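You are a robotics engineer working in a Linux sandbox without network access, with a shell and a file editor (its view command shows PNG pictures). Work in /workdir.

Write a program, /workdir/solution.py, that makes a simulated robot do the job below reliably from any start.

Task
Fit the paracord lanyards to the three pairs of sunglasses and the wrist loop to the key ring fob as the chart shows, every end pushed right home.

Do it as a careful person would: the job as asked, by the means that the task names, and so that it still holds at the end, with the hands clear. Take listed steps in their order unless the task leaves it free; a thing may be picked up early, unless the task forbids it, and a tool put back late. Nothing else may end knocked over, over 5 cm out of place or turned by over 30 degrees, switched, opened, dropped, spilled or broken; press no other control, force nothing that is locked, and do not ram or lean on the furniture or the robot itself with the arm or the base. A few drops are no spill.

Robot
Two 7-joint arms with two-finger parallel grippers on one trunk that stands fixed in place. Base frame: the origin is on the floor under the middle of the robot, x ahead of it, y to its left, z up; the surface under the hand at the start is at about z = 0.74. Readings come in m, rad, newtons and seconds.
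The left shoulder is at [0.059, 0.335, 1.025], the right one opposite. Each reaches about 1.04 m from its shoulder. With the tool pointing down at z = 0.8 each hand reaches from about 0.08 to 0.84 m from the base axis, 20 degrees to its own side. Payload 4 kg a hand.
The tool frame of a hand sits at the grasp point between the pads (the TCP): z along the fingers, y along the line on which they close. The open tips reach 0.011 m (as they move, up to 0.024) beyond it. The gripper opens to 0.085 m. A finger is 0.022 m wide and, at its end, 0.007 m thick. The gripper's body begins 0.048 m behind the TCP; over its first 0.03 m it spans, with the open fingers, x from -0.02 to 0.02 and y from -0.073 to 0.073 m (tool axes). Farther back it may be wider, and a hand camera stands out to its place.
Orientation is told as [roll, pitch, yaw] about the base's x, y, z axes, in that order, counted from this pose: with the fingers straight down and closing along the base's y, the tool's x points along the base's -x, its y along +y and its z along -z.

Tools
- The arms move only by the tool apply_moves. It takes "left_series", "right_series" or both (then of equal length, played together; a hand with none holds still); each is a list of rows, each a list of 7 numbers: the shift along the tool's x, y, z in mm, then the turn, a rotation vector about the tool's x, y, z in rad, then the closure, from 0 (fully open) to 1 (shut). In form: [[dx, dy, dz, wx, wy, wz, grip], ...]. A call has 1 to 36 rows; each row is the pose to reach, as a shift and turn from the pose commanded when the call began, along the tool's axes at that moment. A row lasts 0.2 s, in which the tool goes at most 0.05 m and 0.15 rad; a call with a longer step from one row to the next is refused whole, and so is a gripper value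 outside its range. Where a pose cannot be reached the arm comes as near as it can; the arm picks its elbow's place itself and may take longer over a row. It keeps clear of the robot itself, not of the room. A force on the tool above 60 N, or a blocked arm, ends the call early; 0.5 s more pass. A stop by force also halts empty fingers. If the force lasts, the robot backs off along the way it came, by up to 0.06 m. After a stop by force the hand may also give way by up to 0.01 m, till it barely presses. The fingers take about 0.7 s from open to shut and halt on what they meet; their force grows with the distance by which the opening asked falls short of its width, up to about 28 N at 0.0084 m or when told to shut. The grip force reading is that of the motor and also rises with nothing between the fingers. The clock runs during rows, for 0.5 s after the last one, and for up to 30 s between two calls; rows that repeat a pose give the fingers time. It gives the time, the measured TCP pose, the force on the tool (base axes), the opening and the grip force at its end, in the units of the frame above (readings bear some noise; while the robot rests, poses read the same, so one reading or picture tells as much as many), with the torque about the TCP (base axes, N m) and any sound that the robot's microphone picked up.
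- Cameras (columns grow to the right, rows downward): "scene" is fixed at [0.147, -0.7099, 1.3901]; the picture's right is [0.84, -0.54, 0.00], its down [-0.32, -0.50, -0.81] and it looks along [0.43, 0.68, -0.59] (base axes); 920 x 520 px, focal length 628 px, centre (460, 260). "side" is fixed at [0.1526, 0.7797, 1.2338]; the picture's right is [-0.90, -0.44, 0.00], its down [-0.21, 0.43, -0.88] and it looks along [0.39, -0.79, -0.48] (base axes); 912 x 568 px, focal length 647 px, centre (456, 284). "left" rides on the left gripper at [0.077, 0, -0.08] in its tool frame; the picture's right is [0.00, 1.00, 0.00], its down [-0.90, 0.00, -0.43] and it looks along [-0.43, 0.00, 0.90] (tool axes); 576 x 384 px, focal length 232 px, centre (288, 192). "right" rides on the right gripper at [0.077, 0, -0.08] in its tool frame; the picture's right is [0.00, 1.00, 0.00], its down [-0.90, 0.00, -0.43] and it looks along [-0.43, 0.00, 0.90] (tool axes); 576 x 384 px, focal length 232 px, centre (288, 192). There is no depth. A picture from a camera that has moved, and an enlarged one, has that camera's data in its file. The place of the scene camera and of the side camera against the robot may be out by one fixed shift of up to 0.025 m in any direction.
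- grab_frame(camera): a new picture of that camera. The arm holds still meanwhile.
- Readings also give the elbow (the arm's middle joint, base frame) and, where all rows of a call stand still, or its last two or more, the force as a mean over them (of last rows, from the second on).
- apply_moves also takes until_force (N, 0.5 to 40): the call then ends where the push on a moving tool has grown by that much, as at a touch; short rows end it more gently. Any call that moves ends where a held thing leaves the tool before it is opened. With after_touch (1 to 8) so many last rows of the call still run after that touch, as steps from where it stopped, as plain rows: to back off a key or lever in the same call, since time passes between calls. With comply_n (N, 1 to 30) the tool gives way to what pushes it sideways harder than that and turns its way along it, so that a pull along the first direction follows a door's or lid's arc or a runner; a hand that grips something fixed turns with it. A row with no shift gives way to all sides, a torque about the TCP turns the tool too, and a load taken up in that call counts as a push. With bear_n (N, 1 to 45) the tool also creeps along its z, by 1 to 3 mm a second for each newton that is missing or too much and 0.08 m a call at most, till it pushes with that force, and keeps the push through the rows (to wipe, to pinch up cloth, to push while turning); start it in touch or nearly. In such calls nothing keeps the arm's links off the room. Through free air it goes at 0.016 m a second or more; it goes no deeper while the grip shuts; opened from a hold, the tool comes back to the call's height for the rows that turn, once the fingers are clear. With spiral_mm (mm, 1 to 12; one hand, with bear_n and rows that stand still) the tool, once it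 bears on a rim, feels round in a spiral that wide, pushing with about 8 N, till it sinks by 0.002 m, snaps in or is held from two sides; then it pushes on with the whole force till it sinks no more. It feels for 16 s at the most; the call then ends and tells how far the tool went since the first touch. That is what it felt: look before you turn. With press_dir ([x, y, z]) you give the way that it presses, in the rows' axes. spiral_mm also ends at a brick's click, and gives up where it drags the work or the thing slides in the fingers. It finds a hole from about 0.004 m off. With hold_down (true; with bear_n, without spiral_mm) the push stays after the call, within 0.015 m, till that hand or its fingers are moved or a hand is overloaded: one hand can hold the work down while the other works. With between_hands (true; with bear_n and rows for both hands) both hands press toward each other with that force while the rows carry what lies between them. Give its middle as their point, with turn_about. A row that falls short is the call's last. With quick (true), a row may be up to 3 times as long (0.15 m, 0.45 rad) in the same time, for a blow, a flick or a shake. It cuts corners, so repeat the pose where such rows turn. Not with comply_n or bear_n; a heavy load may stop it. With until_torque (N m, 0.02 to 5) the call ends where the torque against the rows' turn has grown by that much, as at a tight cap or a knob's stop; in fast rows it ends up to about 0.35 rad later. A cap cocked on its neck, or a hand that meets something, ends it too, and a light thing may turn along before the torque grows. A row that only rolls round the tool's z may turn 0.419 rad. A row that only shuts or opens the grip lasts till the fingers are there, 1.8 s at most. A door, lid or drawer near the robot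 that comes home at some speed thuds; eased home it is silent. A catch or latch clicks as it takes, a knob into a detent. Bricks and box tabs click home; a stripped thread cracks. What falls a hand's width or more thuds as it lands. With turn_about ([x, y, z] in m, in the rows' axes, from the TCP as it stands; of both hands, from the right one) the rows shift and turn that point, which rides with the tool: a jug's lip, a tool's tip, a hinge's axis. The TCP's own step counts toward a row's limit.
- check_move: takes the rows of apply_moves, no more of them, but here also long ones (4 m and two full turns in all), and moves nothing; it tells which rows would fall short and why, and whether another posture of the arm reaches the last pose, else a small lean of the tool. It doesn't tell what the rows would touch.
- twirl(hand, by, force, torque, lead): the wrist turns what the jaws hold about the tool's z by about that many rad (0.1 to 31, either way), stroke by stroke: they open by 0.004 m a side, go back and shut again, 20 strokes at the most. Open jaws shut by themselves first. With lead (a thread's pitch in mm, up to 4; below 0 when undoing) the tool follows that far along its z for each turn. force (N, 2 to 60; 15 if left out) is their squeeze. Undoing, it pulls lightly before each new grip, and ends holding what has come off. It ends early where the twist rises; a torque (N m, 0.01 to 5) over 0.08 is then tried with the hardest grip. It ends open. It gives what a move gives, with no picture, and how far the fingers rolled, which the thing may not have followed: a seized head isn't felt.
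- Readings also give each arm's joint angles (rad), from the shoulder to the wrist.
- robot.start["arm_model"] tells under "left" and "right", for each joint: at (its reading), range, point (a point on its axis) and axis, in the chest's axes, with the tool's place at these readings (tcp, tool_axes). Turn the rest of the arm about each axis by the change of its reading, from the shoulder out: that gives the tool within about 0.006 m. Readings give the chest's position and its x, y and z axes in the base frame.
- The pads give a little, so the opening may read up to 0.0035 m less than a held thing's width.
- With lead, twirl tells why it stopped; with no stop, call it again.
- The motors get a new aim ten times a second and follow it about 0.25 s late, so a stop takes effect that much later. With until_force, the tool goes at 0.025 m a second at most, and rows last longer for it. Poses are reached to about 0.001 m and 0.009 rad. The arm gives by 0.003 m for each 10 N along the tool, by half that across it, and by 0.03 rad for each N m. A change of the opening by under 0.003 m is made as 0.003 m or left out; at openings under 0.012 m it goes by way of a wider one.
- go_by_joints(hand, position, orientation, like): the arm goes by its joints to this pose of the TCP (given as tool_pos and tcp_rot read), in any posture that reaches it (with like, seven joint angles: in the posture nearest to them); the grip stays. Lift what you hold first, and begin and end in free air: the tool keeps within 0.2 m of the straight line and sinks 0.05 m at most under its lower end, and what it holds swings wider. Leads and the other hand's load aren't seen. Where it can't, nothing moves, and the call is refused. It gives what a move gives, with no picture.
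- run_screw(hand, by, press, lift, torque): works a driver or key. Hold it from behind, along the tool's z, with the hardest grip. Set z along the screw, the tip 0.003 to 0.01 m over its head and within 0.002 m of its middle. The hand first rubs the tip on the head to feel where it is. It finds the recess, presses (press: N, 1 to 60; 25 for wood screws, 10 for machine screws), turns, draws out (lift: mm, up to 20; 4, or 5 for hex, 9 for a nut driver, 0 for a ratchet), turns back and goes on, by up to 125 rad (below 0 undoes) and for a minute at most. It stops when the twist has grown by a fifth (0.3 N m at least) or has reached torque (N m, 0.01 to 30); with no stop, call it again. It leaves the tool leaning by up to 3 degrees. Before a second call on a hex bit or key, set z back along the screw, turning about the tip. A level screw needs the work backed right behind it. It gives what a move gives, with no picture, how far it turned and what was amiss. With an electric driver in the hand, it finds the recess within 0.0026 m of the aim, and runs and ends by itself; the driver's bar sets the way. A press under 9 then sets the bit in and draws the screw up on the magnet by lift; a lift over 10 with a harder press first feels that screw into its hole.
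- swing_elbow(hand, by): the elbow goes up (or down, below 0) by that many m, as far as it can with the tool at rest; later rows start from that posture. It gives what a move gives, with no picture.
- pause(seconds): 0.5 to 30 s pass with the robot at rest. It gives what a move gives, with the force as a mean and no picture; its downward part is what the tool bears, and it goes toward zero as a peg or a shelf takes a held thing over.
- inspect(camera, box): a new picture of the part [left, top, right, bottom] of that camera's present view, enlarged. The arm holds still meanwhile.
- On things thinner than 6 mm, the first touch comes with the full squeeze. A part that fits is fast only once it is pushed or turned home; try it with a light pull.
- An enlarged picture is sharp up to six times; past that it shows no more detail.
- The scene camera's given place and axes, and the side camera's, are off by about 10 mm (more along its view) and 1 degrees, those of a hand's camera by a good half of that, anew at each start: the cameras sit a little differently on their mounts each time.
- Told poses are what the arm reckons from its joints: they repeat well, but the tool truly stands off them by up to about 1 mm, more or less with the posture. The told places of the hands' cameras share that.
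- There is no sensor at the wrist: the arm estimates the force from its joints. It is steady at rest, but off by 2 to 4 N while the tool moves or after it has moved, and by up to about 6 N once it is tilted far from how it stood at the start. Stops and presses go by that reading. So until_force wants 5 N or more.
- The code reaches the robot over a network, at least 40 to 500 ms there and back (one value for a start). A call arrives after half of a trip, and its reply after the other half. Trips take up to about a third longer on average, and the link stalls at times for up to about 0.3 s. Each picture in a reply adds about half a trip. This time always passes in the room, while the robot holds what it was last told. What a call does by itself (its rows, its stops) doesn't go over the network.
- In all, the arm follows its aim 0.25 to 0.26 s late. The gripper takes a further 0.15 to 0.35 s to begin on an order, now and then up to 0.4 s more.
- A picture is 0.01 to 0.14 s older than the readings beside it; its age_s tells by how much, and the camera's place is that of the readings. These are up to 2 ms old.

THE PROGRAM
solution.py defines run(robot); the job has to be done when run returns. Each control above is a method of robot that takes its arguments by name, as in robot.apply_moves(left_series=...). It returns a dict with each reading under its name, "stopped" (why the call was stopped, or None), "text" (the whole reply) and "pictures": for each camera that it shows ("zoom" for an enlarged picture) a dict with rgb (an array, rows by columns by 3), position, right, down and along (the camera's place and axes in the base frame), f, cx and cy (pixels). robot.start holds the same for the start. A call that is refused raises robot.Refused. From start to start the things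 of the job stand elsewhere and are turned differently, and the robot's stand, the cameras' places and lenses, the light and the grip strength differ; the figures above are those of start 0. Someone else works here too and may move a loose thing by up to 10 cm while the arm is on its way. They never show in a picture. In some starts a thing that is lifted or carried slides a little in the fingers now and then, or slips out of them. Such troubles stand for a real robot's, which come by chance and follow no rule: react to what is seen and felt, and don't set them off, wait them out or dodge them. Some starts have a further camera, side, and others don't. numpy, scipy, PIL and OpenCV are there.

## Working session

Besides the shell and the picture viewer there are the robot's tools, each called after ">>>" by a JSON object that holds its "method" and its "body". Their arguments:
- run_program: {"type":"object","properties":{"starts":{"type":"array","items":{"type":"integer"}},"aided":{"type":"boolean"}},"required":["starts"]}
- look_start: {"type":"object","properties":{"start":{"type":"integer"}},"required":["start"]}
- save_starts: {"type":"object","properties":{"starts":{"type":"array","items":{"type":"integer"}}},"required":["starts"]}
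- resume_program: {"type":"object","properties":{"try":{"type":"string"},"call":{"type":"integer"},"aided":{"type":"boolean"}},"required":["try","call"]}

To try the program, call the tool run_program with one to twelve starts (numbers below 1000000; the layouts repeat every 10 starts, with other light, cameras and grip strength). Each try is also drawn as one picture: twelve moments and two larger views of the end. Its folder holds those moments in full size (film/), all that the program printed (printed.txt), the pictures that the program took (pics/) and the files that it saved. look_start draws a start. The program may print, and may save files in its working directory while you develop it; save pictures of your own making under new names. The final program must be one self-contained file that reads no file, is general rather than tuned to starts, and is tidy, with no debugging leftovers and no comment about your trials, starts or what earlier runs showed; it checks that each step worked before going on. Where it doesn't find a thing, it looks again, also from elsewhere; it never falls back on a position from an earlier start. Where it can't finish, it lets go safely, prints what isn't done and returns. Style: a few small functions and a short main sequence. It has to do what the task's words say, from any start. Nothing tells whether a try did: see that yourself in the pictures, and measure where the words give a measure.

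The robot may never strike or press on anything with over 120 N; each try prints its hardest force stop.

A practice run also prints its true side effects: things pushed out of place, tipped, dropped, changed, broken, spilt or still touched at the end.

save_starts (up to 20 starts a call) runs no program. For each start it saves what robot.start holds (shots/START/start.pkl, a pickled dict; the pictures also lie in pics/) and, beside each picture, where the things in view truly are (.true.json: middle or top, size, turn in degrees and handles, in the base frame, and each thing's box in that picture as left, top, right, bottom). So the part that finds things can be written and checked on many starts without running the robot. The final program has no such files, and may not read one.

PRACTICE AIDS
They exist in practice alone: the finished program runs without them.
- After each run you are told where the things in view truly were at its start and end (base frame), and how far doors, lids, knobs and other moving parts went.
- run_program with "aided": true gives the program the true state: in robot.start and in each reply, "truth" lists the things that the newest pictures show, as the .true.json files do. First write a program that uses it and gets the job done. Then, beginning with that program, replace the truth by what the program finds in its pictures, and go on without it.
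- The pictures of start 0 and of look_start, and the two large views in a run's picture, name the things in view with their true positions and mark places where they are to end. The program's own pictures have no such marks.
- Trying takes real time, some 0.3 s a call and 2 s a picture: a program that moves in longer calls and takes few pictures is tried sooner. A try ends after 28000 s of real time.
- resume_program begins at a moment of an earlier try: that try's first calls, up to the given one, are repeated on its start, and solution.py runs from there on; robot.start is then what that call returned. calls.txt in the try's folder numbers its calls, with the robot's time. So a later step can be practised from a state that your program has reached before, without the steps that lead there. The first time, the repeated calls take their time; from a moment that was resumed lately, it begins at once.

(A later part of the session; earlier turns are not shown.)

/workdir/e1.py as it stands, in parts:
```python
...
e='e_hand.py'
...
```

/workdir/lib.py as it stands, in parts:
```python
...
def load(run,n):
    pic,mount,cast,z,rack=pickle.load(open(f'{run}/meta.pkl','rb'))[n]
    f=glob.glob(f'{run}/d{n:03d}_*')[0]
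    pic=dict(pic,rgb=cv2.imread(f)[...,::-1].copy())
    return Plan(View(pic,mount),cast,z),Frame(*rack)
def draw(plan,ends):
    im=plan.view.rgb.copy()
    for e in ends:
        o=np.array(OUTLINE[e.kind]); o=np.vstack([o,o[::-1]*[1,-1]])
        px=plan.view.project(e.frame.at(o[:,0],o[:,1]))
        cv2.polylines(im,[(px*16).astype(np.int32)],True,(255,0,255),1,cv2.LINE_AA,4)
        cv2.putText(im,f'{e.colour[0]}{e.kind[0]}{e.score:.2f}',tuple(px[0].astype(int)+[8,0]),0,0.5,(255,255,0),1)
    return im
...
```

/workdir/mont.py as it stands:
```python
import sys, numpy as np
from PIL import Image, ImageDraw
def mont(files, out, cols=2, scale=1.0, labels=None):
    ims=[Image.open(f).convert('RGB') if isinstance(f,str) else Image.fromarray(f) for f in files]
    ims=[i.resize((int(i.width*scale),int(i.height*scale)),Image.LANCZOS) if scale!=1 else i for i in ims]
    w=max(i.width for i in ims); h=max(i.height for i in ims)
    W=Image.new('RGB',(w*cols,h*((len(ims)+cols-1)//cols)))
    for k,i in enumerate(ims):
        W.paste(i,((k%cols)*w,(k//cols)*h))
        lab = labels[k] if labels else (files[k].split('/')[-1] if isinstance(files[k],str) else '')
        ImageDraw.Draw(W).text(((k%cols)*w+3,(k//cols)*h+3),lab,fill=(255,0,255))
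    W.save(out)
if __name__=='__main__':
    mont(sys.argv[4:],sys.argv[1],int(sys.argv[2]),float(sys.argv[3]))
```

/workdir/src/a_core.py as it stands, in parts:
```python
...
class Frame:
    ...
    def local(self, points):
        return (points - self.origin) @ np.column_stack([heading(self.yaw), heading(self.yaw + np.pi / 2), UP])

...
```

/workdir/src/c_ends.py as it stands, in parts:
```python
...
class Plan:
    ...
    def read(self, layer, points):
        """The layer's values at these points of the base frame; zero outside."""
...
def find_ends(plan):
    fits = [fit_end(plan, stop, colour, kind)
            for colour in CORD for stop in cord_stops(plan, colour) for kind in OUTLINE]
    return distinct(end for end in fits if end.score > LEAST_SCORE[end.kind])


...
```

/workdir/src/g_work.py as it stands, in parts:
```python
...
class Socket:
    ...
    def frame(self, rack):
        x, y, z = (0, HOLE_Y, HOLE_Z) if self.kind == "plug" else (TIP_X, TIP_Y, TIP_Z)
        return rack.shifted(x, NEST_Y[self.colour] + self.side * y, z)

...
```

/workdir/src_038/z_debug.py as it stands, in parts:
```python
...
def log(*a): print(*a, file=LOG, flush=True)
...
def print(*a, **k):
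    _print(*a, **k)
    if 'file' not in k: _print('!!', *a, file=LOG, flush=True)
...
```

```bash
cd /workdir && grep -n 'measure_rack\|mount' runs/039_start205/log.txt | cut -c1-200; sed -n '122,140p;199,290p' runs/039_start205/log.txt | cut -c1-190
```

```text
2:mount [ -4.    4.7 -11.1  -0.2  -0.6  -4.5] rack [621. -26. 740.] 0.0
3:c19 > measure_rack ()
8:mount [ -4.    4.7 -11.1  -0.2  -0.6  -4.5] rack [625.6 -35.7 740.5] -0.4459815932078121
112:mount [  0.8  -2.6  -5.   -2.4 -13.7   7.9] rack [621. -26. 740.] 0.0
113:c251 > measure_rack ()
118:mount [  0.8  -2.6  -5.   -2.4 -13.7   7.9] rack [622.4 -35.4 741. ] 0.19360180625765167
   c274 t477 move r [  25.8 -255.3   51.6] err [-1.5 -0.1 -4.9] yaw-1.54 w32.0 F [ 0.7 -0.9  1.7]  stopped in row 10 (right hand): FORCE
c280 < see_block F[  18.  -255.9   28. ]1
   c282 t491 move r [  30.3 -254.8   49.7] err [-1.3 -0.8 -3. ] yaw-1.54 w32.8 F [-0.9 -1.7  6.9] 
   c283 t492 take r [  30.2 -254.5   52.1] err [-1.2 -1.1 -5.4] yaw-1.54 w26.5 F [-2.5 -0.9  8.9] 
   c284 t495 seat_b r [  30.1 -254.6   51.7] err [-1.1 -1.  -5. ] yaw-1.54 w31.6 F [-0.9 -0.8  1. ] 
c288 < see_block F[  31.2 -256.7   28. ]2
   c290 t506 move r [  42.6 -255.6   47.3] err [-0.4 -0.7 -0.6] yaw-1.54 w31.6 F [ 0.9 -1.3  4. ] 
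   c294 t514 move r [  11.8 -251.7   52.4] err [ -0.8  -0.3 -10.7] yaw-1.57 w24.2 F [-1.5 -0.5  2.3]  stopped in row 17 (right hand): FORCE
c299 < see_block F[  -1.6 -252.    28. ]-3
c299 > fit_first_end ((left green sleeve, left green plug))
survey [301, 303, 306] yp[-110 -371]176/1.00c0.00 gp[ -64 -335]-179/1.00c0.01 yp[ 135 -385]-5/1.00c0.00X gs[ 197 -317]8/0.90c0.00X
c309 < see_block F[  -0.1 -148.7   28. ]0
c309 < see_socket F[  -0.1 -136.2   20.3]0
c309 < landing_spot F[ -75.  -286.2    0. ]-90
   c314 t544 move r [ -68.1 -334.2   25.7] err [-0.3  0.1  0. ] yaw-3.13 w18.3 F [-0.1 -1.6  1.9] 
c315 > lay_out (F[ -75.  -286.2    0. ]-90, 272.0, 3.4, 3145.0)
c324 > push_home (left green plug, F[  -0.1 -136.2   20.3]0, 19.9)
   held [-3.3  0.8] h19.9
   c327 t567 move r [ -28.6 -137.2   40.2] err [0.4 0.2 0. ] yaw0.00 w12.1 F [-0.6 -0.8  0.9] 
c441 > fit_first_end ((left yellow plug, right yellow plug))
survey [444, 446, 449] yp[-110 -370]176/1.00c0.00 yp[ 135 -386]-4/1.00c0.00X
c452 < see_block F[  -1.3 -252.3   28. ]-4
c452 < see_socket F[  -0.5 -239.8   20.3]-4
c452 < landing_spot F[ -75.  -419.8    0. ]-90
   c457 t782 move r [-115.  -369.9   25.4] err [0.2 0.2 0.3] yaw-3.22 w17.5 F [-0.6 -0.5  1.6] 
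c458 > lay_out (F[ -75.  -419.8    0. ]-90, 250.0, 3.4, 3145.0)
c467 > push_home (left yellow plug, F[  -0.5 -239.8   20.3]-4, 19.5)
   held [-4.   0.7] h19.5
   c470 t805 move r [ -28.1 -238.9   39. ] err [0.  0.2 0.8] yaw-0.06 w12.1 F [-1.7 -0.1  1. ] 
c470 < line_up F[ -28.  -238.7   39.8]-4
   c472 t808 move r [ -20.2 -239.3   38.6] err [ 3.1 -0.1  1.2] yaw-0.06 w12.1 F [-6.5  0.3  1.1] 
   c473 t810 move r [ -19.7 -239.2   38.6] err [ 8.6 -0.6  2.4] yaw-0.06 w12.1 F [-16.9  -0.2   2.5] 
   c477 t817 move r [ -15.6 -240.6   38.8] err [4.5 0.8 0.7] yaw-0.06 w12.1 F [-11.3  -1.8   4.9] 
   c478 t819 move r [ -14.1 -240.6   38.1] err [52.9 -2.4  1.4] yaw-0.06 w12.1 F [-2.3 -0.9  0.6]  stopped in row 7 (right hand): FORCE
   c483 t827 move r [ -15.5 -239.7   37.5] err [44.3 -2.7  1.8] yaw-0.06 w12.1 F [-2.   0.   0.5]  stopped in row 14 (right hand): FORCE
   c488 t834 move r [ -17.5 -239.6   36.5] err [46.3 -2.8  3.8] yaw-0.06 w12.1 F [-1.6 -1.8  0.8]  stopped in row 13 (right hand): FORCE
!! right hand: the left yellow plug did not snap home
c489 > back_out ()
c493 > fit_first_end ((left yellow plug, right yellow plug))
survey [495, 497, 500] yp[ -79 -401]-87/1.00c0.00
c503 < see_block F[   0.9 -254.    28. ]-0
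c503 < see_socket F[   1.  -241.5   20.3]-0
c503 < landing_spot F[-115.  -411.5    0. ]-90
   c507 t859 move r [ -78.7 -406.7   24.9] err [ 0.4 -0.2  0.8] yaw-1.53 w17.9 F [-1.3 -0.2  2.9] 
c508 > lay_out (F[-115.  -411.5    0. ]-90, 250.0, 3.4, 3145.0)
c516 > push_home (left yellow plug, F[   1.  -241.5   20.3]-0, 19.1)
   held [-6.3  0.6] h19.1
   c519 t879 move r [ -24.2 -242.    39.1] err [0.  0.  0.3] yaw-0.00 w12.1 F [-0.3 -1.9  1. ] 
c519 < line_up F[ -24.2 -242.    39.4]-0
   c523 t886 move r [  -9.4 -242.3   39.9] err [52.2  0.   0.7] yaw0.00 w12.1 F [-2.5 -1.1  1. ]  stopped in row 4 (right hand): FORCE
   c528 t893 move r [  -9.4 -241.2   43. ] err [42.2 -1.  -2.6] yaw0.00 w12.1 F [-2.6 -0.6  1.4]  stopped in row 14 (right hand): FORCE
   c530 t895 move r [ -15.7 -242.5   37.2] err [-1.5  0.5  2.2] yaw0.00 w17.9 F [ 1.  -0.2  1.7] 
   c533 t901 move r [  -9.5 -241.5   41.3] err [42.3 -0.7  0.1] yaw0.00 w12.1 F [-3.6 -0.7  3.1]  stopped in row 13 (right hand): FORCE
!! right hand: the left yellow plug did not snap home
c534 > back_out ()
   c537 t907 move r [-176.3 -322.6  305.2] err [ 2.8 -1.4  3.8] yaw0.00 w17.9 F [-0.9  0.   0.8] 
c538 > fit_first_end ((left yellow plug, right yellow plug))
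survey [540, 542, 545] yp[ -97 -374]-124/1.00c0.00
c552 < see_block F[  66.4 -371.6   16. ]-12
   c555 t931 move r [  77.9 -373.9   37.2] err [-0.7 -0.  -2.5] yaw-1.78 w32.4 F [-0.5  0.2  6. ] 
   c556 t932 take r [  78.5 -373.6   37.9] err [-1.3 -0.3 -3.2] yaw-1.78 w0.0 F [-0.9 -0.7  7.1] 
   c557 t934 seat_b r [  78.1 -373.7   37.7] err [-0.9 -0.2 -3. ] yaw-1.78 w32.0 F [ 0.5 -1.1  1.5] 
c565 < see_block F[  66.9 -371.1   16. ]-13
   c568 t952 move r [  77.8 -374.    37.4] err [-0.2  0.3 -2.7] yaw-1.80 w32.0 F [-0.5  0.2  5.6] 
   c569 t953 take r [  77.9 -374.1   38. ] err [-0.3  0.4 -3.3] yaw-1.80 w0.0 F [-1.6  0.7  6.4] 
   c570 t955 seat_b r [  77.7 -374.2   37.8] err [-0.1  0.5 -3.1] yaw-1.80 w32.0 F [-0.1 -1.2  0.6] 
c579 < see_block F[  68.8 -371.2   16. ]-13
   c583 t975 move r [  79.8 -374.5   37.2] err [-0.3  0.7 -2.5] yaw-1.80 w32.0 F [-1.7 -0.2  5.5] 
   c584 t976 take r [  80.1 -373.8   38.1] err [-0.6  0.  -3.4] yaw-1.80 w0.0 F [-3.4  0.2  6.8] 
   c585 t978 seat_b r [  79.9 -373.9   37.9] err [-0.4  0.1 -3.2] yaw-1.80 w32.0 F [-0.9 -0.8  0.4] 
c601 < see_block F[  72.6 -372.5   16. ]-11
   c605 t1005 move r [  83.7 -374.6   37.4] err [-0.3 -0.1 -2.7] yaw-1.77 w32.4 F [-1.2  0.3  6.2] 
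   c606 t1007 take r [  84.4 -374.7   37.9] err [-1.  -0.  -3.2] yaw-1.77 w0.0 F [-0.1  1.1  4.4] 
   c607 t1008 seat_b r [  84.3 -374.6   37.8] err [-0.9 -0.1 -3.1] yaw-1.77 w32.0 F [-0.2 -0.2  0.1] 
c623 < see_block F[  72.2 -371.6   16. ]-14
   c627 t1036 move r [  83.1 -374.3   37.3] err [-0.2 -0.  -2.6] yaw-1.81 w32.4 F [-0.9  0.1  5.2] 
   c628 t1037 take r [  83.5 -374.2   38.1] err [-0.6 -0.1 -3.4] yaw-1.81 w0.0 F [-1.6  1.   7. ] 
   c629 t1039 seat_b r [  83.4 -374.2   38. ] err [-0.5 -0.1 -3.3] yaw-1.81 w32.0 F [-0.2  0.3  0.7] 
!! right hand: the yellow block is not in sight
c663 > back_out ()
c666 > fit_first_end ((left yellow plug, right yellow plug))
survey [668, 670, 673] yp[ -97 -375]-124/1.00c0.00
c688 < see_block F[  74.1 -372.    16. ]-14
   c692 t1119 move r [  84.4 -374.1   37.4] err [ 0.4 -0.7 -2.7] yaw-1.81 w32.0 F [ 1.1 -0.3  3.1]  stopped in row 9 (right hand): FORCE
c724 < see_block F[  73.4 -371.6   16. ]-11
   c728 t1166 move r [  84.2 -373.9   37.3] err [ 0.1  0.2 -2.6] yaw-1.76 w32.4 F [-1.1 -0.8  5.8] 
   c729 t1168 take r [  83.7 -373.6   38.2] err [ 0.6 -0.1 -3.5] yaw-1.76 w0.0 F [-3.5 -0.6  6.9] 
   c730 t1170 seat_b r [  83.5 -373.6   38.1] err [ 0.8 -0.1 -3.4] yaw-1.76 w32.0 F [-0.3 -0.8  0.9] 
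c739 < see_block F[  76.4 -372.2   16. ]-13
   c743 t1191 move r [  87.9 -374.8   37.3] err [-0.8  0.  -2.6] yaw-1.80 w32.4 F [-0.5 -0.2  4.6] 
   c744 t1193 take r [  88.2 -374.6   37.8] err [-1.1 -0.2 -3.1] yaw-1.80 w0.0 F [-1.3  0.4  4.8] 
   c745 t1194 seat_b r [  88.  -374.6   37.6] err [-0.9 -0.2 -2.9] yaw-1.80 w32.0 F [-0.6 -0.4  0.4] 
c761 < see_block F[  76.9 -371.8   16. ]-13
   c765 t1223 move r [  88.4 -374.8   37.5] err [-0.8  0.4 -2.8] yaw-1.80 w32.0 F [-0.5 -0.1  6.6] 
   c766 t1224 take r [  87.4 -374.2   37.8] err [ 0.2 -0.2 -3.1] yaw-1.80 w0.0 F [-2.6  0.9  8.6] 
   c767 t1226 seat_b r [  87.2 -374.2   37.7] err [ 0.4 -0.2 -3. ] yaw-1.80 w32.0 F [-0.4 -0.2  2.4] 
c783 < see_block F[  80.6 -373.1   16. ]-10
   c787 t1256 move r [  91.4 -375.2   37.3] err [-0.1  0.2 -2.6] yaw-1.74 w32.4 F [-1.6  0.5  5.6] 
   c788 t1258 take r [  92.  -375.1   38.1] err [-0.6  0.1 -3.4] yaw-1.74 w0.0 F [-2.   0.   6.5] 
   c789 t1259 seat_b r [  91.8 -375.1   37.8] err [-0.4  0.1 -3.1] yaw-1.74 w32.0 F [-1.2  0.1  1.6] 
c798 < see_block F[  81.4 -373.    16. ]-11
   c802 t1281 move r [  92.2 -375.2   37.2] err [-0.   0.1 -2.5] yaw-1.75 w32.4 F [-1.5 -1.1  5.4] 
   c803 t1282 take r [  92.7 -375.    37.9] err [-0.4 -0.1 -3.2] yaw-1.75 w0.0 F [-2.8 -0.9  6.1] 
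   c804 t1284 seat_b r [  92.6 -375.    37.7] err [-0.3 -0.1 -3. ] yaw-1.75 w32.0 F [-0.4 -0.7  1. ] 
c827 < see_block F[  84.1 -373.1   16. ]-13
   c831 t1320 move r [  95.5 -375.8   37.2] err [-0.7  0.1 -2.5] yaw-1.80 w32.4 F [-2.2 -1.   5.6] 
   c832 t1322 take r [  95.  -375.7   37.9] err [-0.2  0.  -3.2] yaw-1.80 w0.0 F [-2.1 -1.4  5.8] 
   c833 t1324 seat_b r [  94.7 -375.9   37.7] err [ 0.1  0.2 -3. ] yaw-1.80 w32.0 F [-0.1 -1.3  0.3] 
!! right hand: the yellow block does not go into its cradle
c834 > back_out ()
c837 > fit_first_end ((left yellow plug, right yellow plug))
```

```bash
cd /workdir/runs/039_start205 && ls | tr '\n' ' ' | cut -c1-2500; echo; sed -n '118,122p' log.txt | cut -c1-200; grep -n 'held' log.txt | tr '\n' ' '
```

```text
calls.txt d022_add.jpg d027_see_block.jpg d029_see_block.jpg d031_add.jpg d033_add.jpg d036_add.jpg d039_see_block.jpg d042_take_end.jpg d066_add.jpg d068_see_tip.jpg d070_take_end.jpg d083_add.jpg d085_add.jpg d088_add.jpg d091_see_block.jpg d094_take_end.jpg d1002_see_block.jpg d1006_see_block.jpg d1009_see_block.jpg d1013_see_block.jpg d1016_see_block.jpg d1020_see_block.jpg d1023_see_block.jpg d1027_see_block.jpg d1032_add.jpg d1034_add.jpg d1037_add.jpg d1040_see_block.jpg d1042_see_block.jpg d1045_see_block.jpg d1049_see_block.jpg d1052_see_block.jpg d1056_see_block.jpg d1059_see_block.jpg d1070_see_block.jpg d1072_see_block.jpg d1075_see_block.jpg d1079_see_block.jpg d1082_see_block.jpg d1093_see_block.jpg d1095_see_block.jpg d1098_see_block.jpg d1102_see_block.jpg d1105_see_block.jpg d1116_see_block.jpg d1118_see_block.jpg d1121_see_block.jpg d1125_see_block.jpg d1128_see_block.jpg d1139_see_block.jpg d1141_see_block.jpg d1144_see_block.jpg d1155_see_block.jpg d1157_see_block.jpg d1160_see_block.jpg d1171_see_block.jpg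 d1173_see_block.jpg d1176_see_block.jpg d1189_add.jpg d118_add.jpg d1191_add.jpg d1194_add.jpg d1197_see_block.jpg d1199_see_block.jpg d1202_see_block.jpg d120_see_tip.jpg d1213_see_block.jpg d1215_see_block.jpg d1218_see_block.jpg d1229_see_block.jpg d122_take_end.jpg d1231_see_block.jpg d1234_see_block.jpg d1245_see_block.jpg d1247_see_block.jpg d1250_see_block.jpg d1261_see_block.jpg d1263_see_block.jpg d1266_see_block.jpg d1270_see_block.jpg d1273_see_block.jpg d1277_see_block.jpg d1280_see_block.jpg d1284_see_block.jpg d1287_see_block.jpg d1291_see_block.jpg d1296_add.jpg d1298_add.jpg d1301_add.jpg d1304_see_block.jpg d1306_see_block.jpg d1309_see_block.jpg d1313_see_block.jpg d1316_see_block.jpg d1320_see_block.jpg d1323_see_block.jpg d1327_see_block.jpg d1330_see_block.jpg d1334_see_block.jpg d135_add.jpg d137_add.jpg d140_add.jpg d143_see_block.jpg d146_take_end.jpg d170_add.jpg d172_see_tip.jpg d174_take_end.jpg d187_add.jpg d189_add.jpg d192_add.jpg d195_see_block.jpg d198_take_end.jpg d222_add.jpg d224_see_tip.jpg d226_take_end.jpg d254_add.jpg d259_see_block.jpg d261_see_block.jpg d263_see_block.jpg d272_see_block.jpg d280_see_block.jpg d288_see_block.jpg d299_see_block.jpg d301_add.jpg d303_add.jpg d306_add.jpg d309_see_block.jpg d312_take_end.jpg d336_add.jpg d338_see_tip.jpg d340_take_end.jpg d353_add.jpg d355_add.jpg d358_add.jpg d361_add.jpg d385_add.jpg d387_add.jpg d390_add.jpg d393_see_block.jpg d395_take_end.jpg

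mount [  0.8  -2.6  -5.   -2.4 -13.7   7.9] rack [622.4 -35.4 741. ] 0.19360180625765167
c263 < see_block F[  34.6 -262.3   28. ]7
   c265 t460 move r [  45.7 -261.7   46.6] err [-0.2  0.7  0.1] yaw-1.45 w32.4 F [-0.1 -0.7  1.9] 
c272 < see_block F[  13.3 -255.7   28. ]2
   c274 t477 move r [  25.8 -255.3   51.6] err [-1.5 -0.1 -4.9] yaw-1.54 w32.0 F [ 0.7 -0.9  1.7]  stopped in row 10 (right hand): FORCE
17:   held [0.3 1.2] h19.8 29:   held [-1.5  1. ] h19.0 42:   held [1.7 0.8] h18.9 55:   held [-0.5  0.9] h20.6 68:   held [0.3 0.9] h19.8 80:   held [0.2 1.3] h19.7 93:   held [0.9 1. ] h19.5 106:   held [-1.  1.] h19.8 139:   held [-3.3  0.8] h19.9 152:   held [-2.7  0.7] h19.5 176:   held [-2.1  0.6] h19.8 189:   held [-1.6  0.9] h19.2 194:   held [-1.7  0.9] h19.2 207:   held [-4.   0.7] h19.5 226:   held [-6.3  0.6] h19.1 
```

```bash
cd /workdir/runs/039_start205 && ls h4[5-9]* h5* d4[5-9]* d5[0-5]* | tr '\n' ' '; python3 ../../mont.py ../../v/m.png 4 0.8 d263_see_block.jpg d272_see_block.jpg d280_see_block.jpg d288_see_block.jpg d299_see_block.jpg d452_see_block.jpg d455_take_end.jpg h469.jpg d503_see_block.jpg d505_take_end.jpg h518.jpg d540_add.jpg
```

```text
d452_see_block.jpg d455_take_end.jpg d495_add.jpg d497_add.jpg d500_add.jpg d503_see_block.jpg d505_take_end.jpg d540_add.jpg d542_add.jpg d545_add.jpg d548_see_block.jpg d550_see_block.jpg d552_see_block.jpg h469.jpg h518.jpg 
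```

View /workdir/v/m.png

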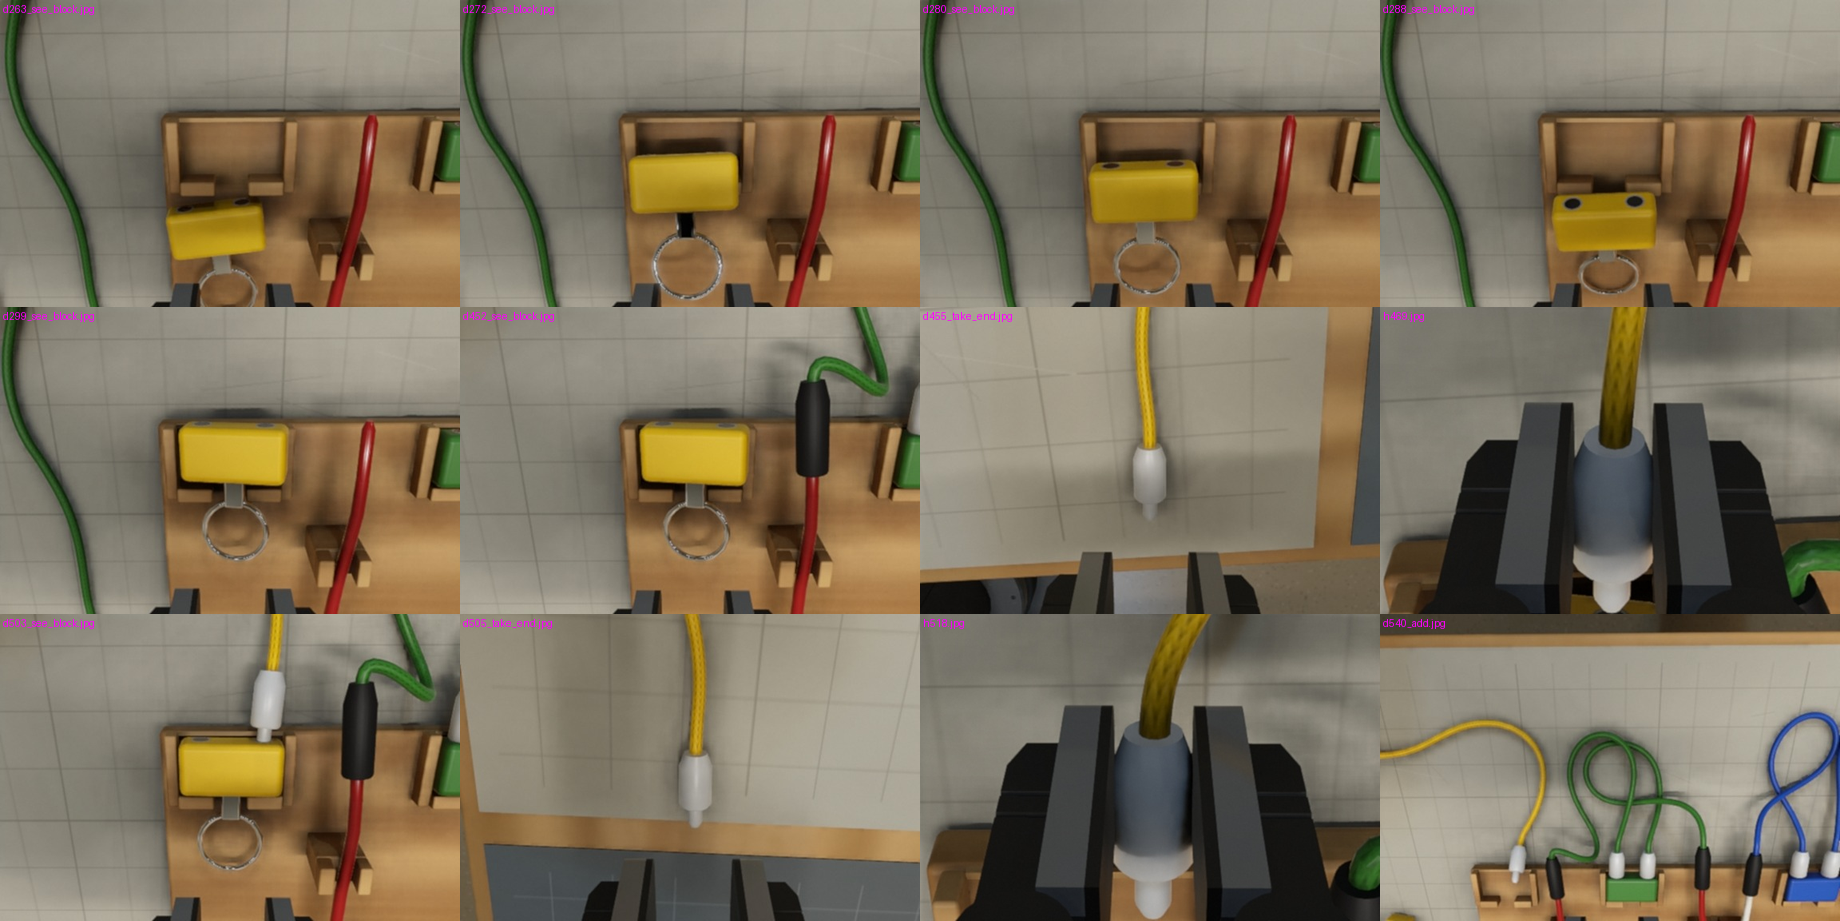

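```bash
cd /workdir && cat > t_hs.py <<'E'
import sys,glob,re,numpy as np
num=lambda s:np.array([float(x) for x in re.findall(r'-?\d+\.?\d*',s)])
B=[]
for run in sorted(sum((glob.glob(f'runs/{p}*') for p in sys.argv[1:]),[])):
    T=open(run+'/log.txt').read(); out={'l':[],'r':[]}
    for seg in re.split(r'(?=c\d+ > push_home)',T)[1:]:
        head=seg.split('\n')[0]; m=re.search(r'held \[(.*?)\] h([\d.]+)',seg)
        if not m: continue
        side='l' if ('blue' in head or 'orange' in head) else 'r'
        out[side].append(('P' if 'plug' in head else 's')+f"{num(m[1])[0]:+.1f}")
    print(run[5:],' '.join(out['l']),'|',' '.join(out['r']))
    B+= [(num(a)[0], (num(a)[1]+37)%148-37 if num(a)[1]>-200 else num(a)[1]+254, int(b), run[5:]) for a,b in re.findall(r'< see_block F\[(.*?)\](-?\d+)\nc\d+ < see_socket',T)]
A=np.array([b[:3] for b in B]); print(len(A),'blocks; percentiles 1,5,50,95,99'); print(np.percentile(A,[1,5,50,95,99],axis=0).round(1).T)
print([(round(b[0],1),round(b[1],1),b[2],b[3]) for b in B if abs(b[0])>1.2 or abs(b[1])>1.2 or abs(b[2])>2])
E
python3 t_hs.py 035 038 039
```

```text
035_start104 P+1.8 s+0.5 P+1.7 s+1.7 s-0.6 P-0.3 P+0.8 s+0.1 | P-0.6 P+0.1 P+0.2
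035_start105 P+3.0 s+1.6 P+2.1 s+1.7 P+1.5 s+0.8 P+1.4 s+0.3 | s+1.1 P+1.5 P+0.5 s+0.1 P+1.3 P-0.5
035_start108 P-1.0 s-2.3 P-1.1 s-0.7 P-1.0 s-0.9 P-0.5 s-0.8 | P-2.6 s-1.5 P-1.4 s-1.9 P-1.7 P-1.5
035_start117 P-0.3 s-0.5 P+0.3 s-1.9 P-0.8 s+0.0 P-1.0 s-0.5 | P+0.1 s-1.5 P-1.5 s-1.1 P-0.2 P-1.0
035_start129 P+2.0 s+1.3 P+1.9 s+1.5 P+0.7 s+1.7 P+1.7 s+1.1 | 
035_start132 P-1.0 s-0.4 P+0.4 s+0.9 P-0.2 s+0.7 P-0.1 s+0.8 | P+1.9 s+0.5 P+1.5 s+1.3 P+1.1 P-0.7
038_start101 s-0.9 P-1.7 s-2.5 P-1.2 s-1.3 P-0.7 P-2.6 s-1.5 | P-1.5 s-2.1 P-0.9 s-2.1 P+0.3 P-1.4
038_start103 P+0.9 s+0.7 P+1.6 s+0.7 s-0.6 P-0.1 P+1.2 s+0.8 | P+0.8 s+0.1 P+0.5 s+0.3 P+0.9 P+0.8
038_start104 P+2.0 s+0.7 s+1.0 P+1.4 s+0.6 P+0.6 P+1.2 s+0.4 | P-0.3 s-0.7 P-0.3 s-0.9 P-0.3 P+0.3
038_start129 P+2.6 s+0.9 P+2.1 s+1.1 P+1.9 s+1.0 P+1.7 s+1.6 | P+1.3 s+1.3 P+2.8 s+1.3 P+2.2 P+1.9
039_start200 P-2.2 s-0.5 P-1.2 s-1.1 P-1.5 s-0.9 P-1.3 s-0.1 | P+0.5 s-0.5 P-0.5 s-1.1 P+1.1 P-1.4
039_start201 s-1.3 P+0.7 P+2.6 s+1.7 P+2.1 s+0.6 P+1.9 s+0.5 | P-0.2 s-0.6 P-0.7 s+1.1 P+0.1 P+1.1
039_start202 P-0.3 s+1.9 P-1.5 s+1.7 P+0.9 s+0.6 P+0.7 s+0.6 | P-0.3 s-0.3 P+1.2 s+0.7 P+0.9 P-1.7
039_start203 P-0.9 s-0.8 P-1.1 s-1.1 s+0.3 P-0.8 P-0.6 s+0.0 | P-0.7 s-0.9 P+0.7 s-0.6 P+0.8 P-1.3
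039_start204 P-0.1 s-1.1 s-0.1 P-0.6 s-1.1 P-1.2 P-1.1 s-0.8 | P+0.5 s-0.9 P+0.8 s-1.1 P-0.7 P-0.7
039_start205 P+0.3 s-1.5 P+1.7 s-0.5 P+0.3 s+0.2 P+0.9 s-1.0 | P-3.3 s-2.7 P-2.1 s-1.6 P-4.0 P-6.3
039_start206 P+1.9 s+0.9 P+1.4 s+1.1 P+2.4 s+0.0 P+1.7 s-0.6 | P-6.1 s+1.1 P+0.2 s+0.7 P+0.8 P+1.1
039_start207 P+0.8 s+0.7 P+0.7 s-0.3 P+0.7 s+0.4 P+0.7 s+0.7 | P+1.8 s-0.3 P-0.5 s-0.5 P+0.9 P+0.8
039_start208 P+2.2 s+1.7 P+2.2 s+1.5 P+1.9 s+1.2 P+1.8 s+1.7 | P+1.6 s+0.9 P+2.2 s+0.1 P+0.9 P+2.6
039_start209 P+0.0 s+0.2 P+0.1 s-0.5 P-2.3 s+0.6 P-0.3 s-0.5 | P-0.5 s-0.4 P+1.3 s+0.7 P+0.5 P-0.7
163 blocks; percentiles 1,5,50,95,99
[[-1.1 -0.7  0.2  0.9  1.3]
 [-1.  -0.8 -0.1  0.7  1.2]
 [-1.   0.   0.   1.   1.4]]
[(np.float64(0.3), np.float64(1.4), -1, '035_start104'), (np.float64(-2.2), np.float64(0.3), 0, '038_start104'), (np.float64(1.4), np.float64(0.0), 0, '039_start202'), (np.float64(2.1), np.float64(-1.0), 1, '039_start204'), (np.float64(-1.3), np.float64(1.7), -4, '039_start205'), (np.float64(-0.4), np.float64(-1.4), 3, '039_start209')]
```

```bash
cd /workdir && cat lib.py mkx.py xh.py; grep -n -B8 -A12 'held \[-6.1' runs/039_start206/log.txt | cut -c1-170
```

```text
import glob,pickle,json,sys,time
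exec(''.join(open(f).read() for f in sorted(glob.glob('/workdir/src/[a-y]_*.py'))))
from mont import mont
np.set_printoptions(precision=1, suppress=True, linewidth=170)
def load(run,n):
    pic,mount,cast,z,rack=pickle.load(open(f'{run}/meta.pkl','rb'))[n]
    f=glob.glob(f'{run}/d{n:03d}_*')[0]
    pic=dict(pic,rgb=cv2.imread(f)[...,::-1].copy())
    return Plan(View(pic,mount),cast,z),Frame(*rack)
def draw(plan,ends):
    im=plan.view.rgb.copy()
    for e in ends:
        o=np.array(OUTLINE[e.kind]); o=np.vstack([o,o[::-1]*[1,-1]])
        px=plan.view.project(e.frame.at(o[:,0],o[:,1]))
        cv2.polylines(im,[(px*16).astype(np.int32)],True,(255,0,255),1,cv2.LINE_AA,4)
        cv2.putText(im,f'{e.colour[0]}{e.kind[0]}{e.score:.2f}',tuple(px[0].astype(int)+[8,0]),0,0.5,(255,255,0),1)
    return im
def old_plans(keys=('survey','close')):
    M=pickle.load(open('/workdir/v/mounts.pkl','rb'))
    for (s,c),m in M.items():
        D=pickle.load(open(f'/workdir/runs/009_start{s}/data.pkl','rb')); d=D[c]
        for key in keys:
            for k,p in enumerate(d[key]): yield f'{s}{c[0]}{key[0]}{k}',Plan(View(p,m),d['cast'],0.746),[t for t in D['truth'] if 'size' in t]

import os,types
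def old_module(d='src_026'):
    m=types.ModuleType('old'); sys.modules['old']=m; exec(''.join(open(f).read() for f in sorted(glob.glob(f'/workdir/{d}/[a-y]_*.py'))),m.__dict__); return m
_casts={}
def shots(pattern,runs='02[1-6]'):
    for run in sorted(glob.glob(f'/workdir/runs/{runs}_*')):
        if not os.path.exists(run+'/meta.pkl'): continue
        M=pickle.load(open(run+'/meta.pkl','rb'))
        for f in sorted(glob.glob(run+'/d*_add.jpg')):
            n=int(f.split('/')[-1][1:4]); key=(run,tuple(M[n][2]))
            if key not in _casts: _casts[key]=colour_cast(cv2.imread(f)[...,::-1])
        for f in sorted(glob.glob(f'{run}/d*_{pattern}.jpg')):
            n=int(f.split('/')[-1][1:4]); pic,mount,cast,z,rack=M[n]
            yield f'{run[14:]}:{n}',dict(pic,rgb=cv2.imread(f)[...,::-1].copy()),mount,_casts[run,tuple(cast)],z,Frame(*rack)
def gained(pic,g): return dict(pic,rgb=np.clip(pic['rgb']*float(g),0,255).astype(np.uint8))
"""mkx.py run call side : writes xh.py with a Hand rebuilt from the run's meta"""
import sys,pickle,numpy as np
run,call,side=sys.argv[1],int(sys.argv[2]),sys.argv[3]
M=pickle.load(open(f'/workdir/runs/{run}/meta.pkl','rb')); n=max(k for k in M if k<=call); pic,mount,cast,z,rack=M[n]
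open('/workdir/xh.py','w').write(f'''

def rebuilt(robot, opening, side={side!r}):
    h = Hand.__new__(Hand); h.robot, h.side, h.out = robot, side, 1 if side == 'left' else -1
    h.shoulder = np.array(robot.start["chest position"]) + [0.059, 0.335 * h.out, 0]
    h.reply = robot.start
    h.pose = np.array([*h.read("tool_pos"), *h.read("tcp_rot")]); h.opening, h.snapped = opening, False
    h.mount = np.array({mount.tolist()}); h.cast = np.float32({cast.tolist()})
    h.rack = Frame(np.array({rack[0].tolist()}), {float(rack[1])}); h.fitted, h.failed = [], []
    h.first_picture, h.first_pose = robot.grab_frame(camera=side)['pictures'][side], h.pose.copy()
    return h
def fixed_zoom(robot, cam, point, half=0.04):
    pic = robot.grab_frame(camera=cam)['pictures'][cam]; v = View(pic, np.zeros(6)); c = v.project(point)
    return [int(x) for x in (c[0] - 75, c[1] - 45, c[0] + 75, c[1] + 45)]
''')


def rebuilt(robot, opening, side='right'):
    h = Hand.__new__(Hand); h.robot, h.side, h.out = robot, side, 1 if side == 'left' else -1
    h.shoulder = np.array(robot.start["chest position"]) + [0.059, 0.335 * h.out, 0]
    h.reply = robot.start
    h.pose = np.array([*h.read("tool_pos"), *h.read("tcp_rot")]); h.opening, h.snapped = opening, False
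    h.mount = np.array([-0.004724522863306954, 0.0009882955670233904, -0.0155608299258603, -0.004563539836725353, -0.005352920110067737, -0.00623856004617122]); h.cast = np.float32([1.1119691133499146, 1.003539800643921, 0.8852459192276001])
    h.rack = Frame(np.array([0.6253051901270688, -0.03718979962881494, 0.74]), 0.0010576918672876106); h.fitted, h.failed = [], []
    h.first_picture, h.first_pose = robot.grab_frame(camera=side)['pictures'][side], h.pose.copy()
    return h
def fixed_zoom(robot, cam, point, half=0.04):
    pic = robot.grab_frame(camera=cam)['pictures'][cam]; v = View(pic, np.zeros(6)); c = v.project(point)
    return [int(x) for x in (c[0] - 75, c[1] - 45, c[0] + 75, c[1] + 45)]
131-c291 > fit_first_end ((left green sleeve, left green plug))
132-survey [293, 295, 298] yp[ -61 -411]-173/1.00c0.00 gp[ -33 -370]-178/1.00c0.00 gp[ -42 -314]159/1.00c0.00 yp[ 184 -382]7/0.99c0.00X
133-c301 < see_block F[   0.1 -148.4   28. ]-0
134-c301 < see_socket F[   0.2 -135.9   20.3]-0
135-c301 < landing_spot F[ -75.  -255.9    0. ]-90
136-   c306 t596 move r [ -48.2 -311.8   25.4] err [0.4 0.3 0.3] yaw-3.50 w17.7 F [-0.3 -1.1  0.7] 
137-c307 > lay_out (F[ -75.  -255.9    0. ]-90, 272.0, 1.0, 3142.6)
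138-c316 > push_home (left green plug, F[   0.2 -135.9   20.3]-0, 19.7)
139:   held [-6.1  1. ] h19.7
140-   c319 t624 move r [ -25.6 -137.    39.3] err [0.4 0.3 0.7] yaw-0.00 w12.0 F [-0.7 -0.6  1.3] 
141-c319 < line_up F[ -25.2 -136.7   40. ]-0
142-   c322 t630 move r [ -13.6 -136.4   39.9] err [ 5.4 -0.5  1.3] yaw-0.00 w12.0 F [-8.9  0.6  2.7] 
143-   c323 t632 move r [ -10.7 -136.2   40.2] err [52.5 -0.9  1. ] yaw-0.00 w12.0 F [-2.2  1.2  0.5]  stopped in row 6 (right hand): FORCE
144-   c328 t641 move r [ -10.7 -136.4   40. ] err [42.5 -0.7  1. ] yaw0.00 w12.0 F [-1.3  0.1  0.9]  heard: snap stopped in row 17 (right hand): FORCE
145-c330 < fit_first_end left green plug
146-c330 > fit_second_end (left green sleeve, left green plug)
147-survey [333] gp[ -30 -369]-179/1.00c0.00 gs[ -81 -240]-83/0.95c0.00
148-c335 < see_tip F[ -8.  -92.1  40. ]0
149-c335 < see_socket F[ -8.  -92.1  40. ]0
150-   c339 t659 move r [ -78.8 -253.2   25.5] err [-0.1 -0.3  0.2] yaw-1.46 w18.0 F [-0.4 -0.3  0.5] 
151-c341 > push_home (left green sleeve, F[ -8.  -92.1  40. ]0, 19.7)
```

```bash
cd /workdir && cat > t_ov.py <<'E'
from lib import *
ims=[]
for run,n,col,h in (('039_start206',304,'green',318),('039_start205',455,'yellow',469),('039_start205',505,'yellow',518),('039_start205',312,'green',326)):
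    plan,rack=load('runs/'+run,n)
    ends=[e for e in find_ends(plan) if e.colour==col and e.kind=='plug']
    ims.append(cv2.resize(draw(plan,ends)[90:330,140:440],None,fx=1.6,fy=1.6))
    print(run,n,[(rack.local(e.frame.origin)*1000,round(e.score,2)) for e in ends])
top=np.hstack(ims); ims=[]
for run,h in (('039_start206',318),('039_start205',469),('039_start205',518),('039_start205',326)):
    ims.append(cv2.imread(f'runs/{run}/h{h}.jpg')[:,48:528,::-1])
bot=np.hstack(ims); ims=[]
for run in ('039_start206','039_start205'):
    fs=sorted(glob.glob(f'runs/{run}/h*.jpg')); print(fs[8:])
for f in sorted(glob.glob('runs/039_start206/h*.jpg'))[-2:]+sorted(glob.glob('runs/039_start205/h*.jpg'))[0:3:2]:
    ims.append(cv2.imread(f)[:,48:528,::-1])
cv2.imwrite('v/m.png',np.vstack([top,bot,np.hstack(ims)])[...,::-1])
E
ls runs/039_start206/d30* runs/039_start206/h3*; python3 t_ov.py
```

```text
runs/039_start206/d301_see_block.jpg
runs/039_start206/d304_take_end.jpg
runs/039_start206/h318.jpg
runs/039_start206/h343.jpg
runs/039_start206/h375.jpg
runs/039_start206/h395.jpg
039_start206 304 [(array([ -33.6, -369.7,    6. ]), np.float32(1.0)), (array([ -43.6, -313.2,    6. ]), np.float32(1.0))]
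039_start205 455 [(array([-110.3, -369.5,    6. ]), np.float32(1.0))]
039_start205 505 [(array([ -78.5, -402.2,    6. ]), np.float32(1.0))]
039_start205 312 [(array([ -63.9, -333.9,    6. ]), np.float32(1.0))]
['runs/039_start206/h240.jpg', 'runs/039_start206/h318.jpg', 'runs/039_start206/h343.jpg', 'runs/039_start206/h375.jpg', 'runs/039_start206/h395.jpg', 'runs/039_start206/h427.jpg', 'runs/039_start206/h447.jpg']
['runs/039_start205/h326.jpg', 'runs/039_start205/h346.jpg', 'runs/039_start205/h408.jpg', 'runs/039_start205/h428.jpg', 'runs/039_start205/h436.jpg', 'runs/039_start205/h469.jpg', 'runs/039_start205/h518.jpg']
```

View /workdir/v/m.png

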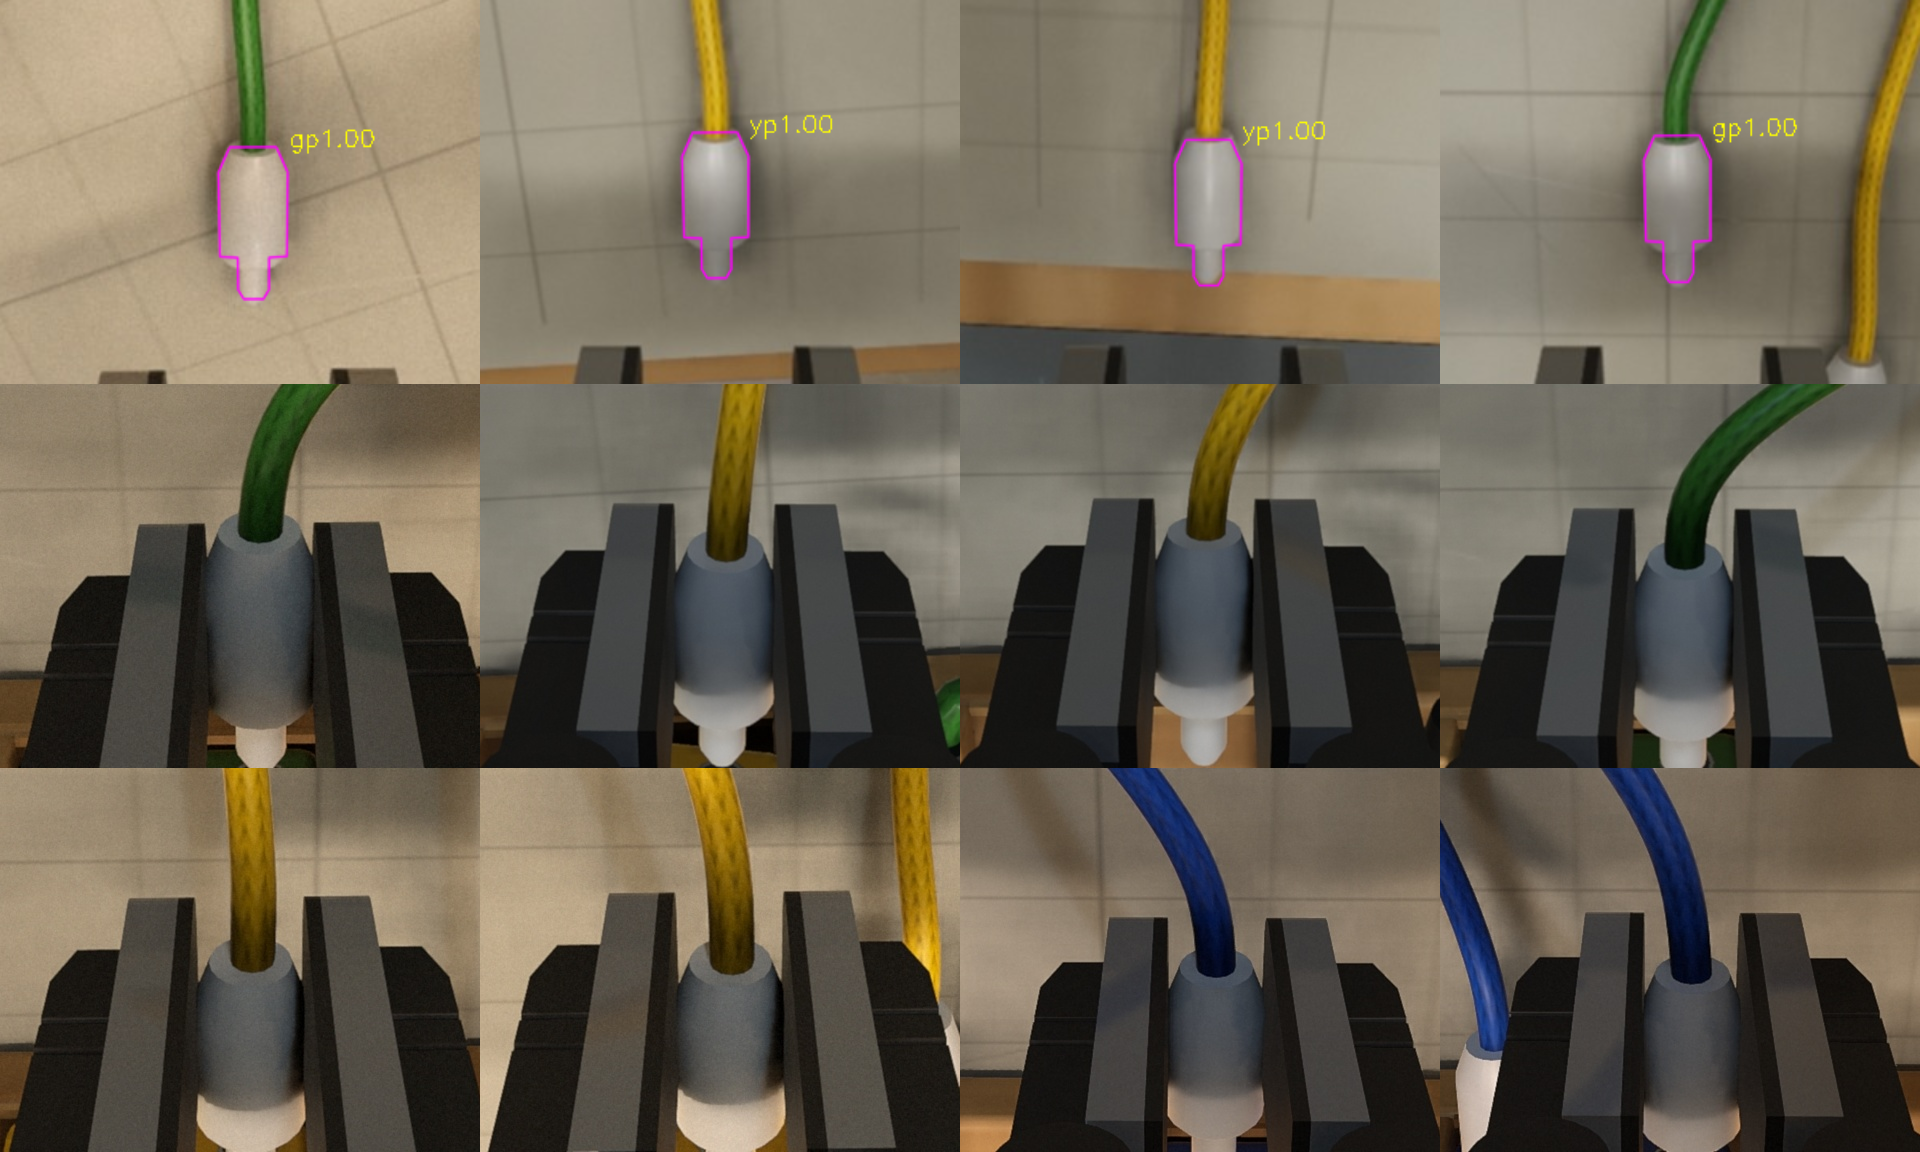

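```bash
cd /workdir && grep -n ' 8[01][0-9]\.\| 82[0-9]\.' runs/039_start205/calls.txt | cut -c1-150 | head -30; cat x.py | head -60; grep -n 'mount' runs/039_*/log.txt | awk 'NR%2==0' | sed 's/.*start//; s/log.txt.*rack//' | paste - - 
```

```text
468:468 800.5 s apply_moves
469:469 802.7 s apply_moves
470:470 802.8 s inspect
471:471 804.6 s apply_moves
472:472 805.4 s apply_moves
473:473 807.8 s apply_moves
474:474 810.2 s apply_moves
475:475 811.6 s apply_moves
476:476 812.4 s apply_moves
477:477 814.8 s apply_moves
478:478 817.1 s apply_moves
479:479 819.2 s apply_moves
480:480 820.4 s apply_moves
481:481 821.3 s apply_moves
482:482 822.5 s apply_moves
483:483 823.3 s apply_moves
484:484 826.8 s apply_moves
485:485 828.0 s apply_moves
486:486 829.0 s apply_moves

def run(robot):
    h = rebuilt(robot, OPEN); ims = []
    def snap():
        ims.append(h.look().rgb[60:340, 120:456]); log(h.reply['t'], loc(h, h.read('tool_pos')), h.read('force'), h.read('width'))
    snap()
    for k in range(4):
        h.shift(-0.0101 * UP, step=0.005, rest=1); snap()
    h.grip(0); snap()
    cv2.imwrite('m.jpg', np.vstack([np.hstack(ims[:3]), np.hstack(ims[3:])])[..., ::-1])
200/ [475.   13.5 740.4] -0.10240436620507322	200/ [476.2  12.4 740.6] -0.2196693549785865
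201/ [526.9 -87.  740.5] -0.18815014802953414	201/ [525.2 -85.6 740.4] -0.09634587447904948
202/ [524.6  12.4 740.1] -0.30672792511712915	202/ [526.7  13.3 740.3] -0.2547860588398748
203/ [474.9  62.8 740.2] -0.31922639707575434	203/ [474.8  62.6 740.2] -0.16908805793861456
204/ [424.4  62.7 740.5] -0.35175105888475416	204/ [425.   62.9 740.5] -0.13046055907995768
205/ [625.6 -35.7 740.5] -0.4459815932078121	205/ [622.4 -35.4 741. ] 0.19360180625765167
206/ [576.   63.1 740.6] -0.3460380850569303	206/ [574.9  64.  740.5] 0.05705055322038978
207/ [625.5 -36.7 740.2] -0.6370714454635068	207/ [625.7 -36.8 740.5] 0.058429195335625704
208/ [626.4 111.9 740.5] -0.2564601624135635	208/ [625.3 114.6 740.4] 0.4189854777502102
209/ [524.6 -37.9 740.4] -0.30573569113323845	209/ [526.3 -36.1 740.7] 0.061088643337920065
```

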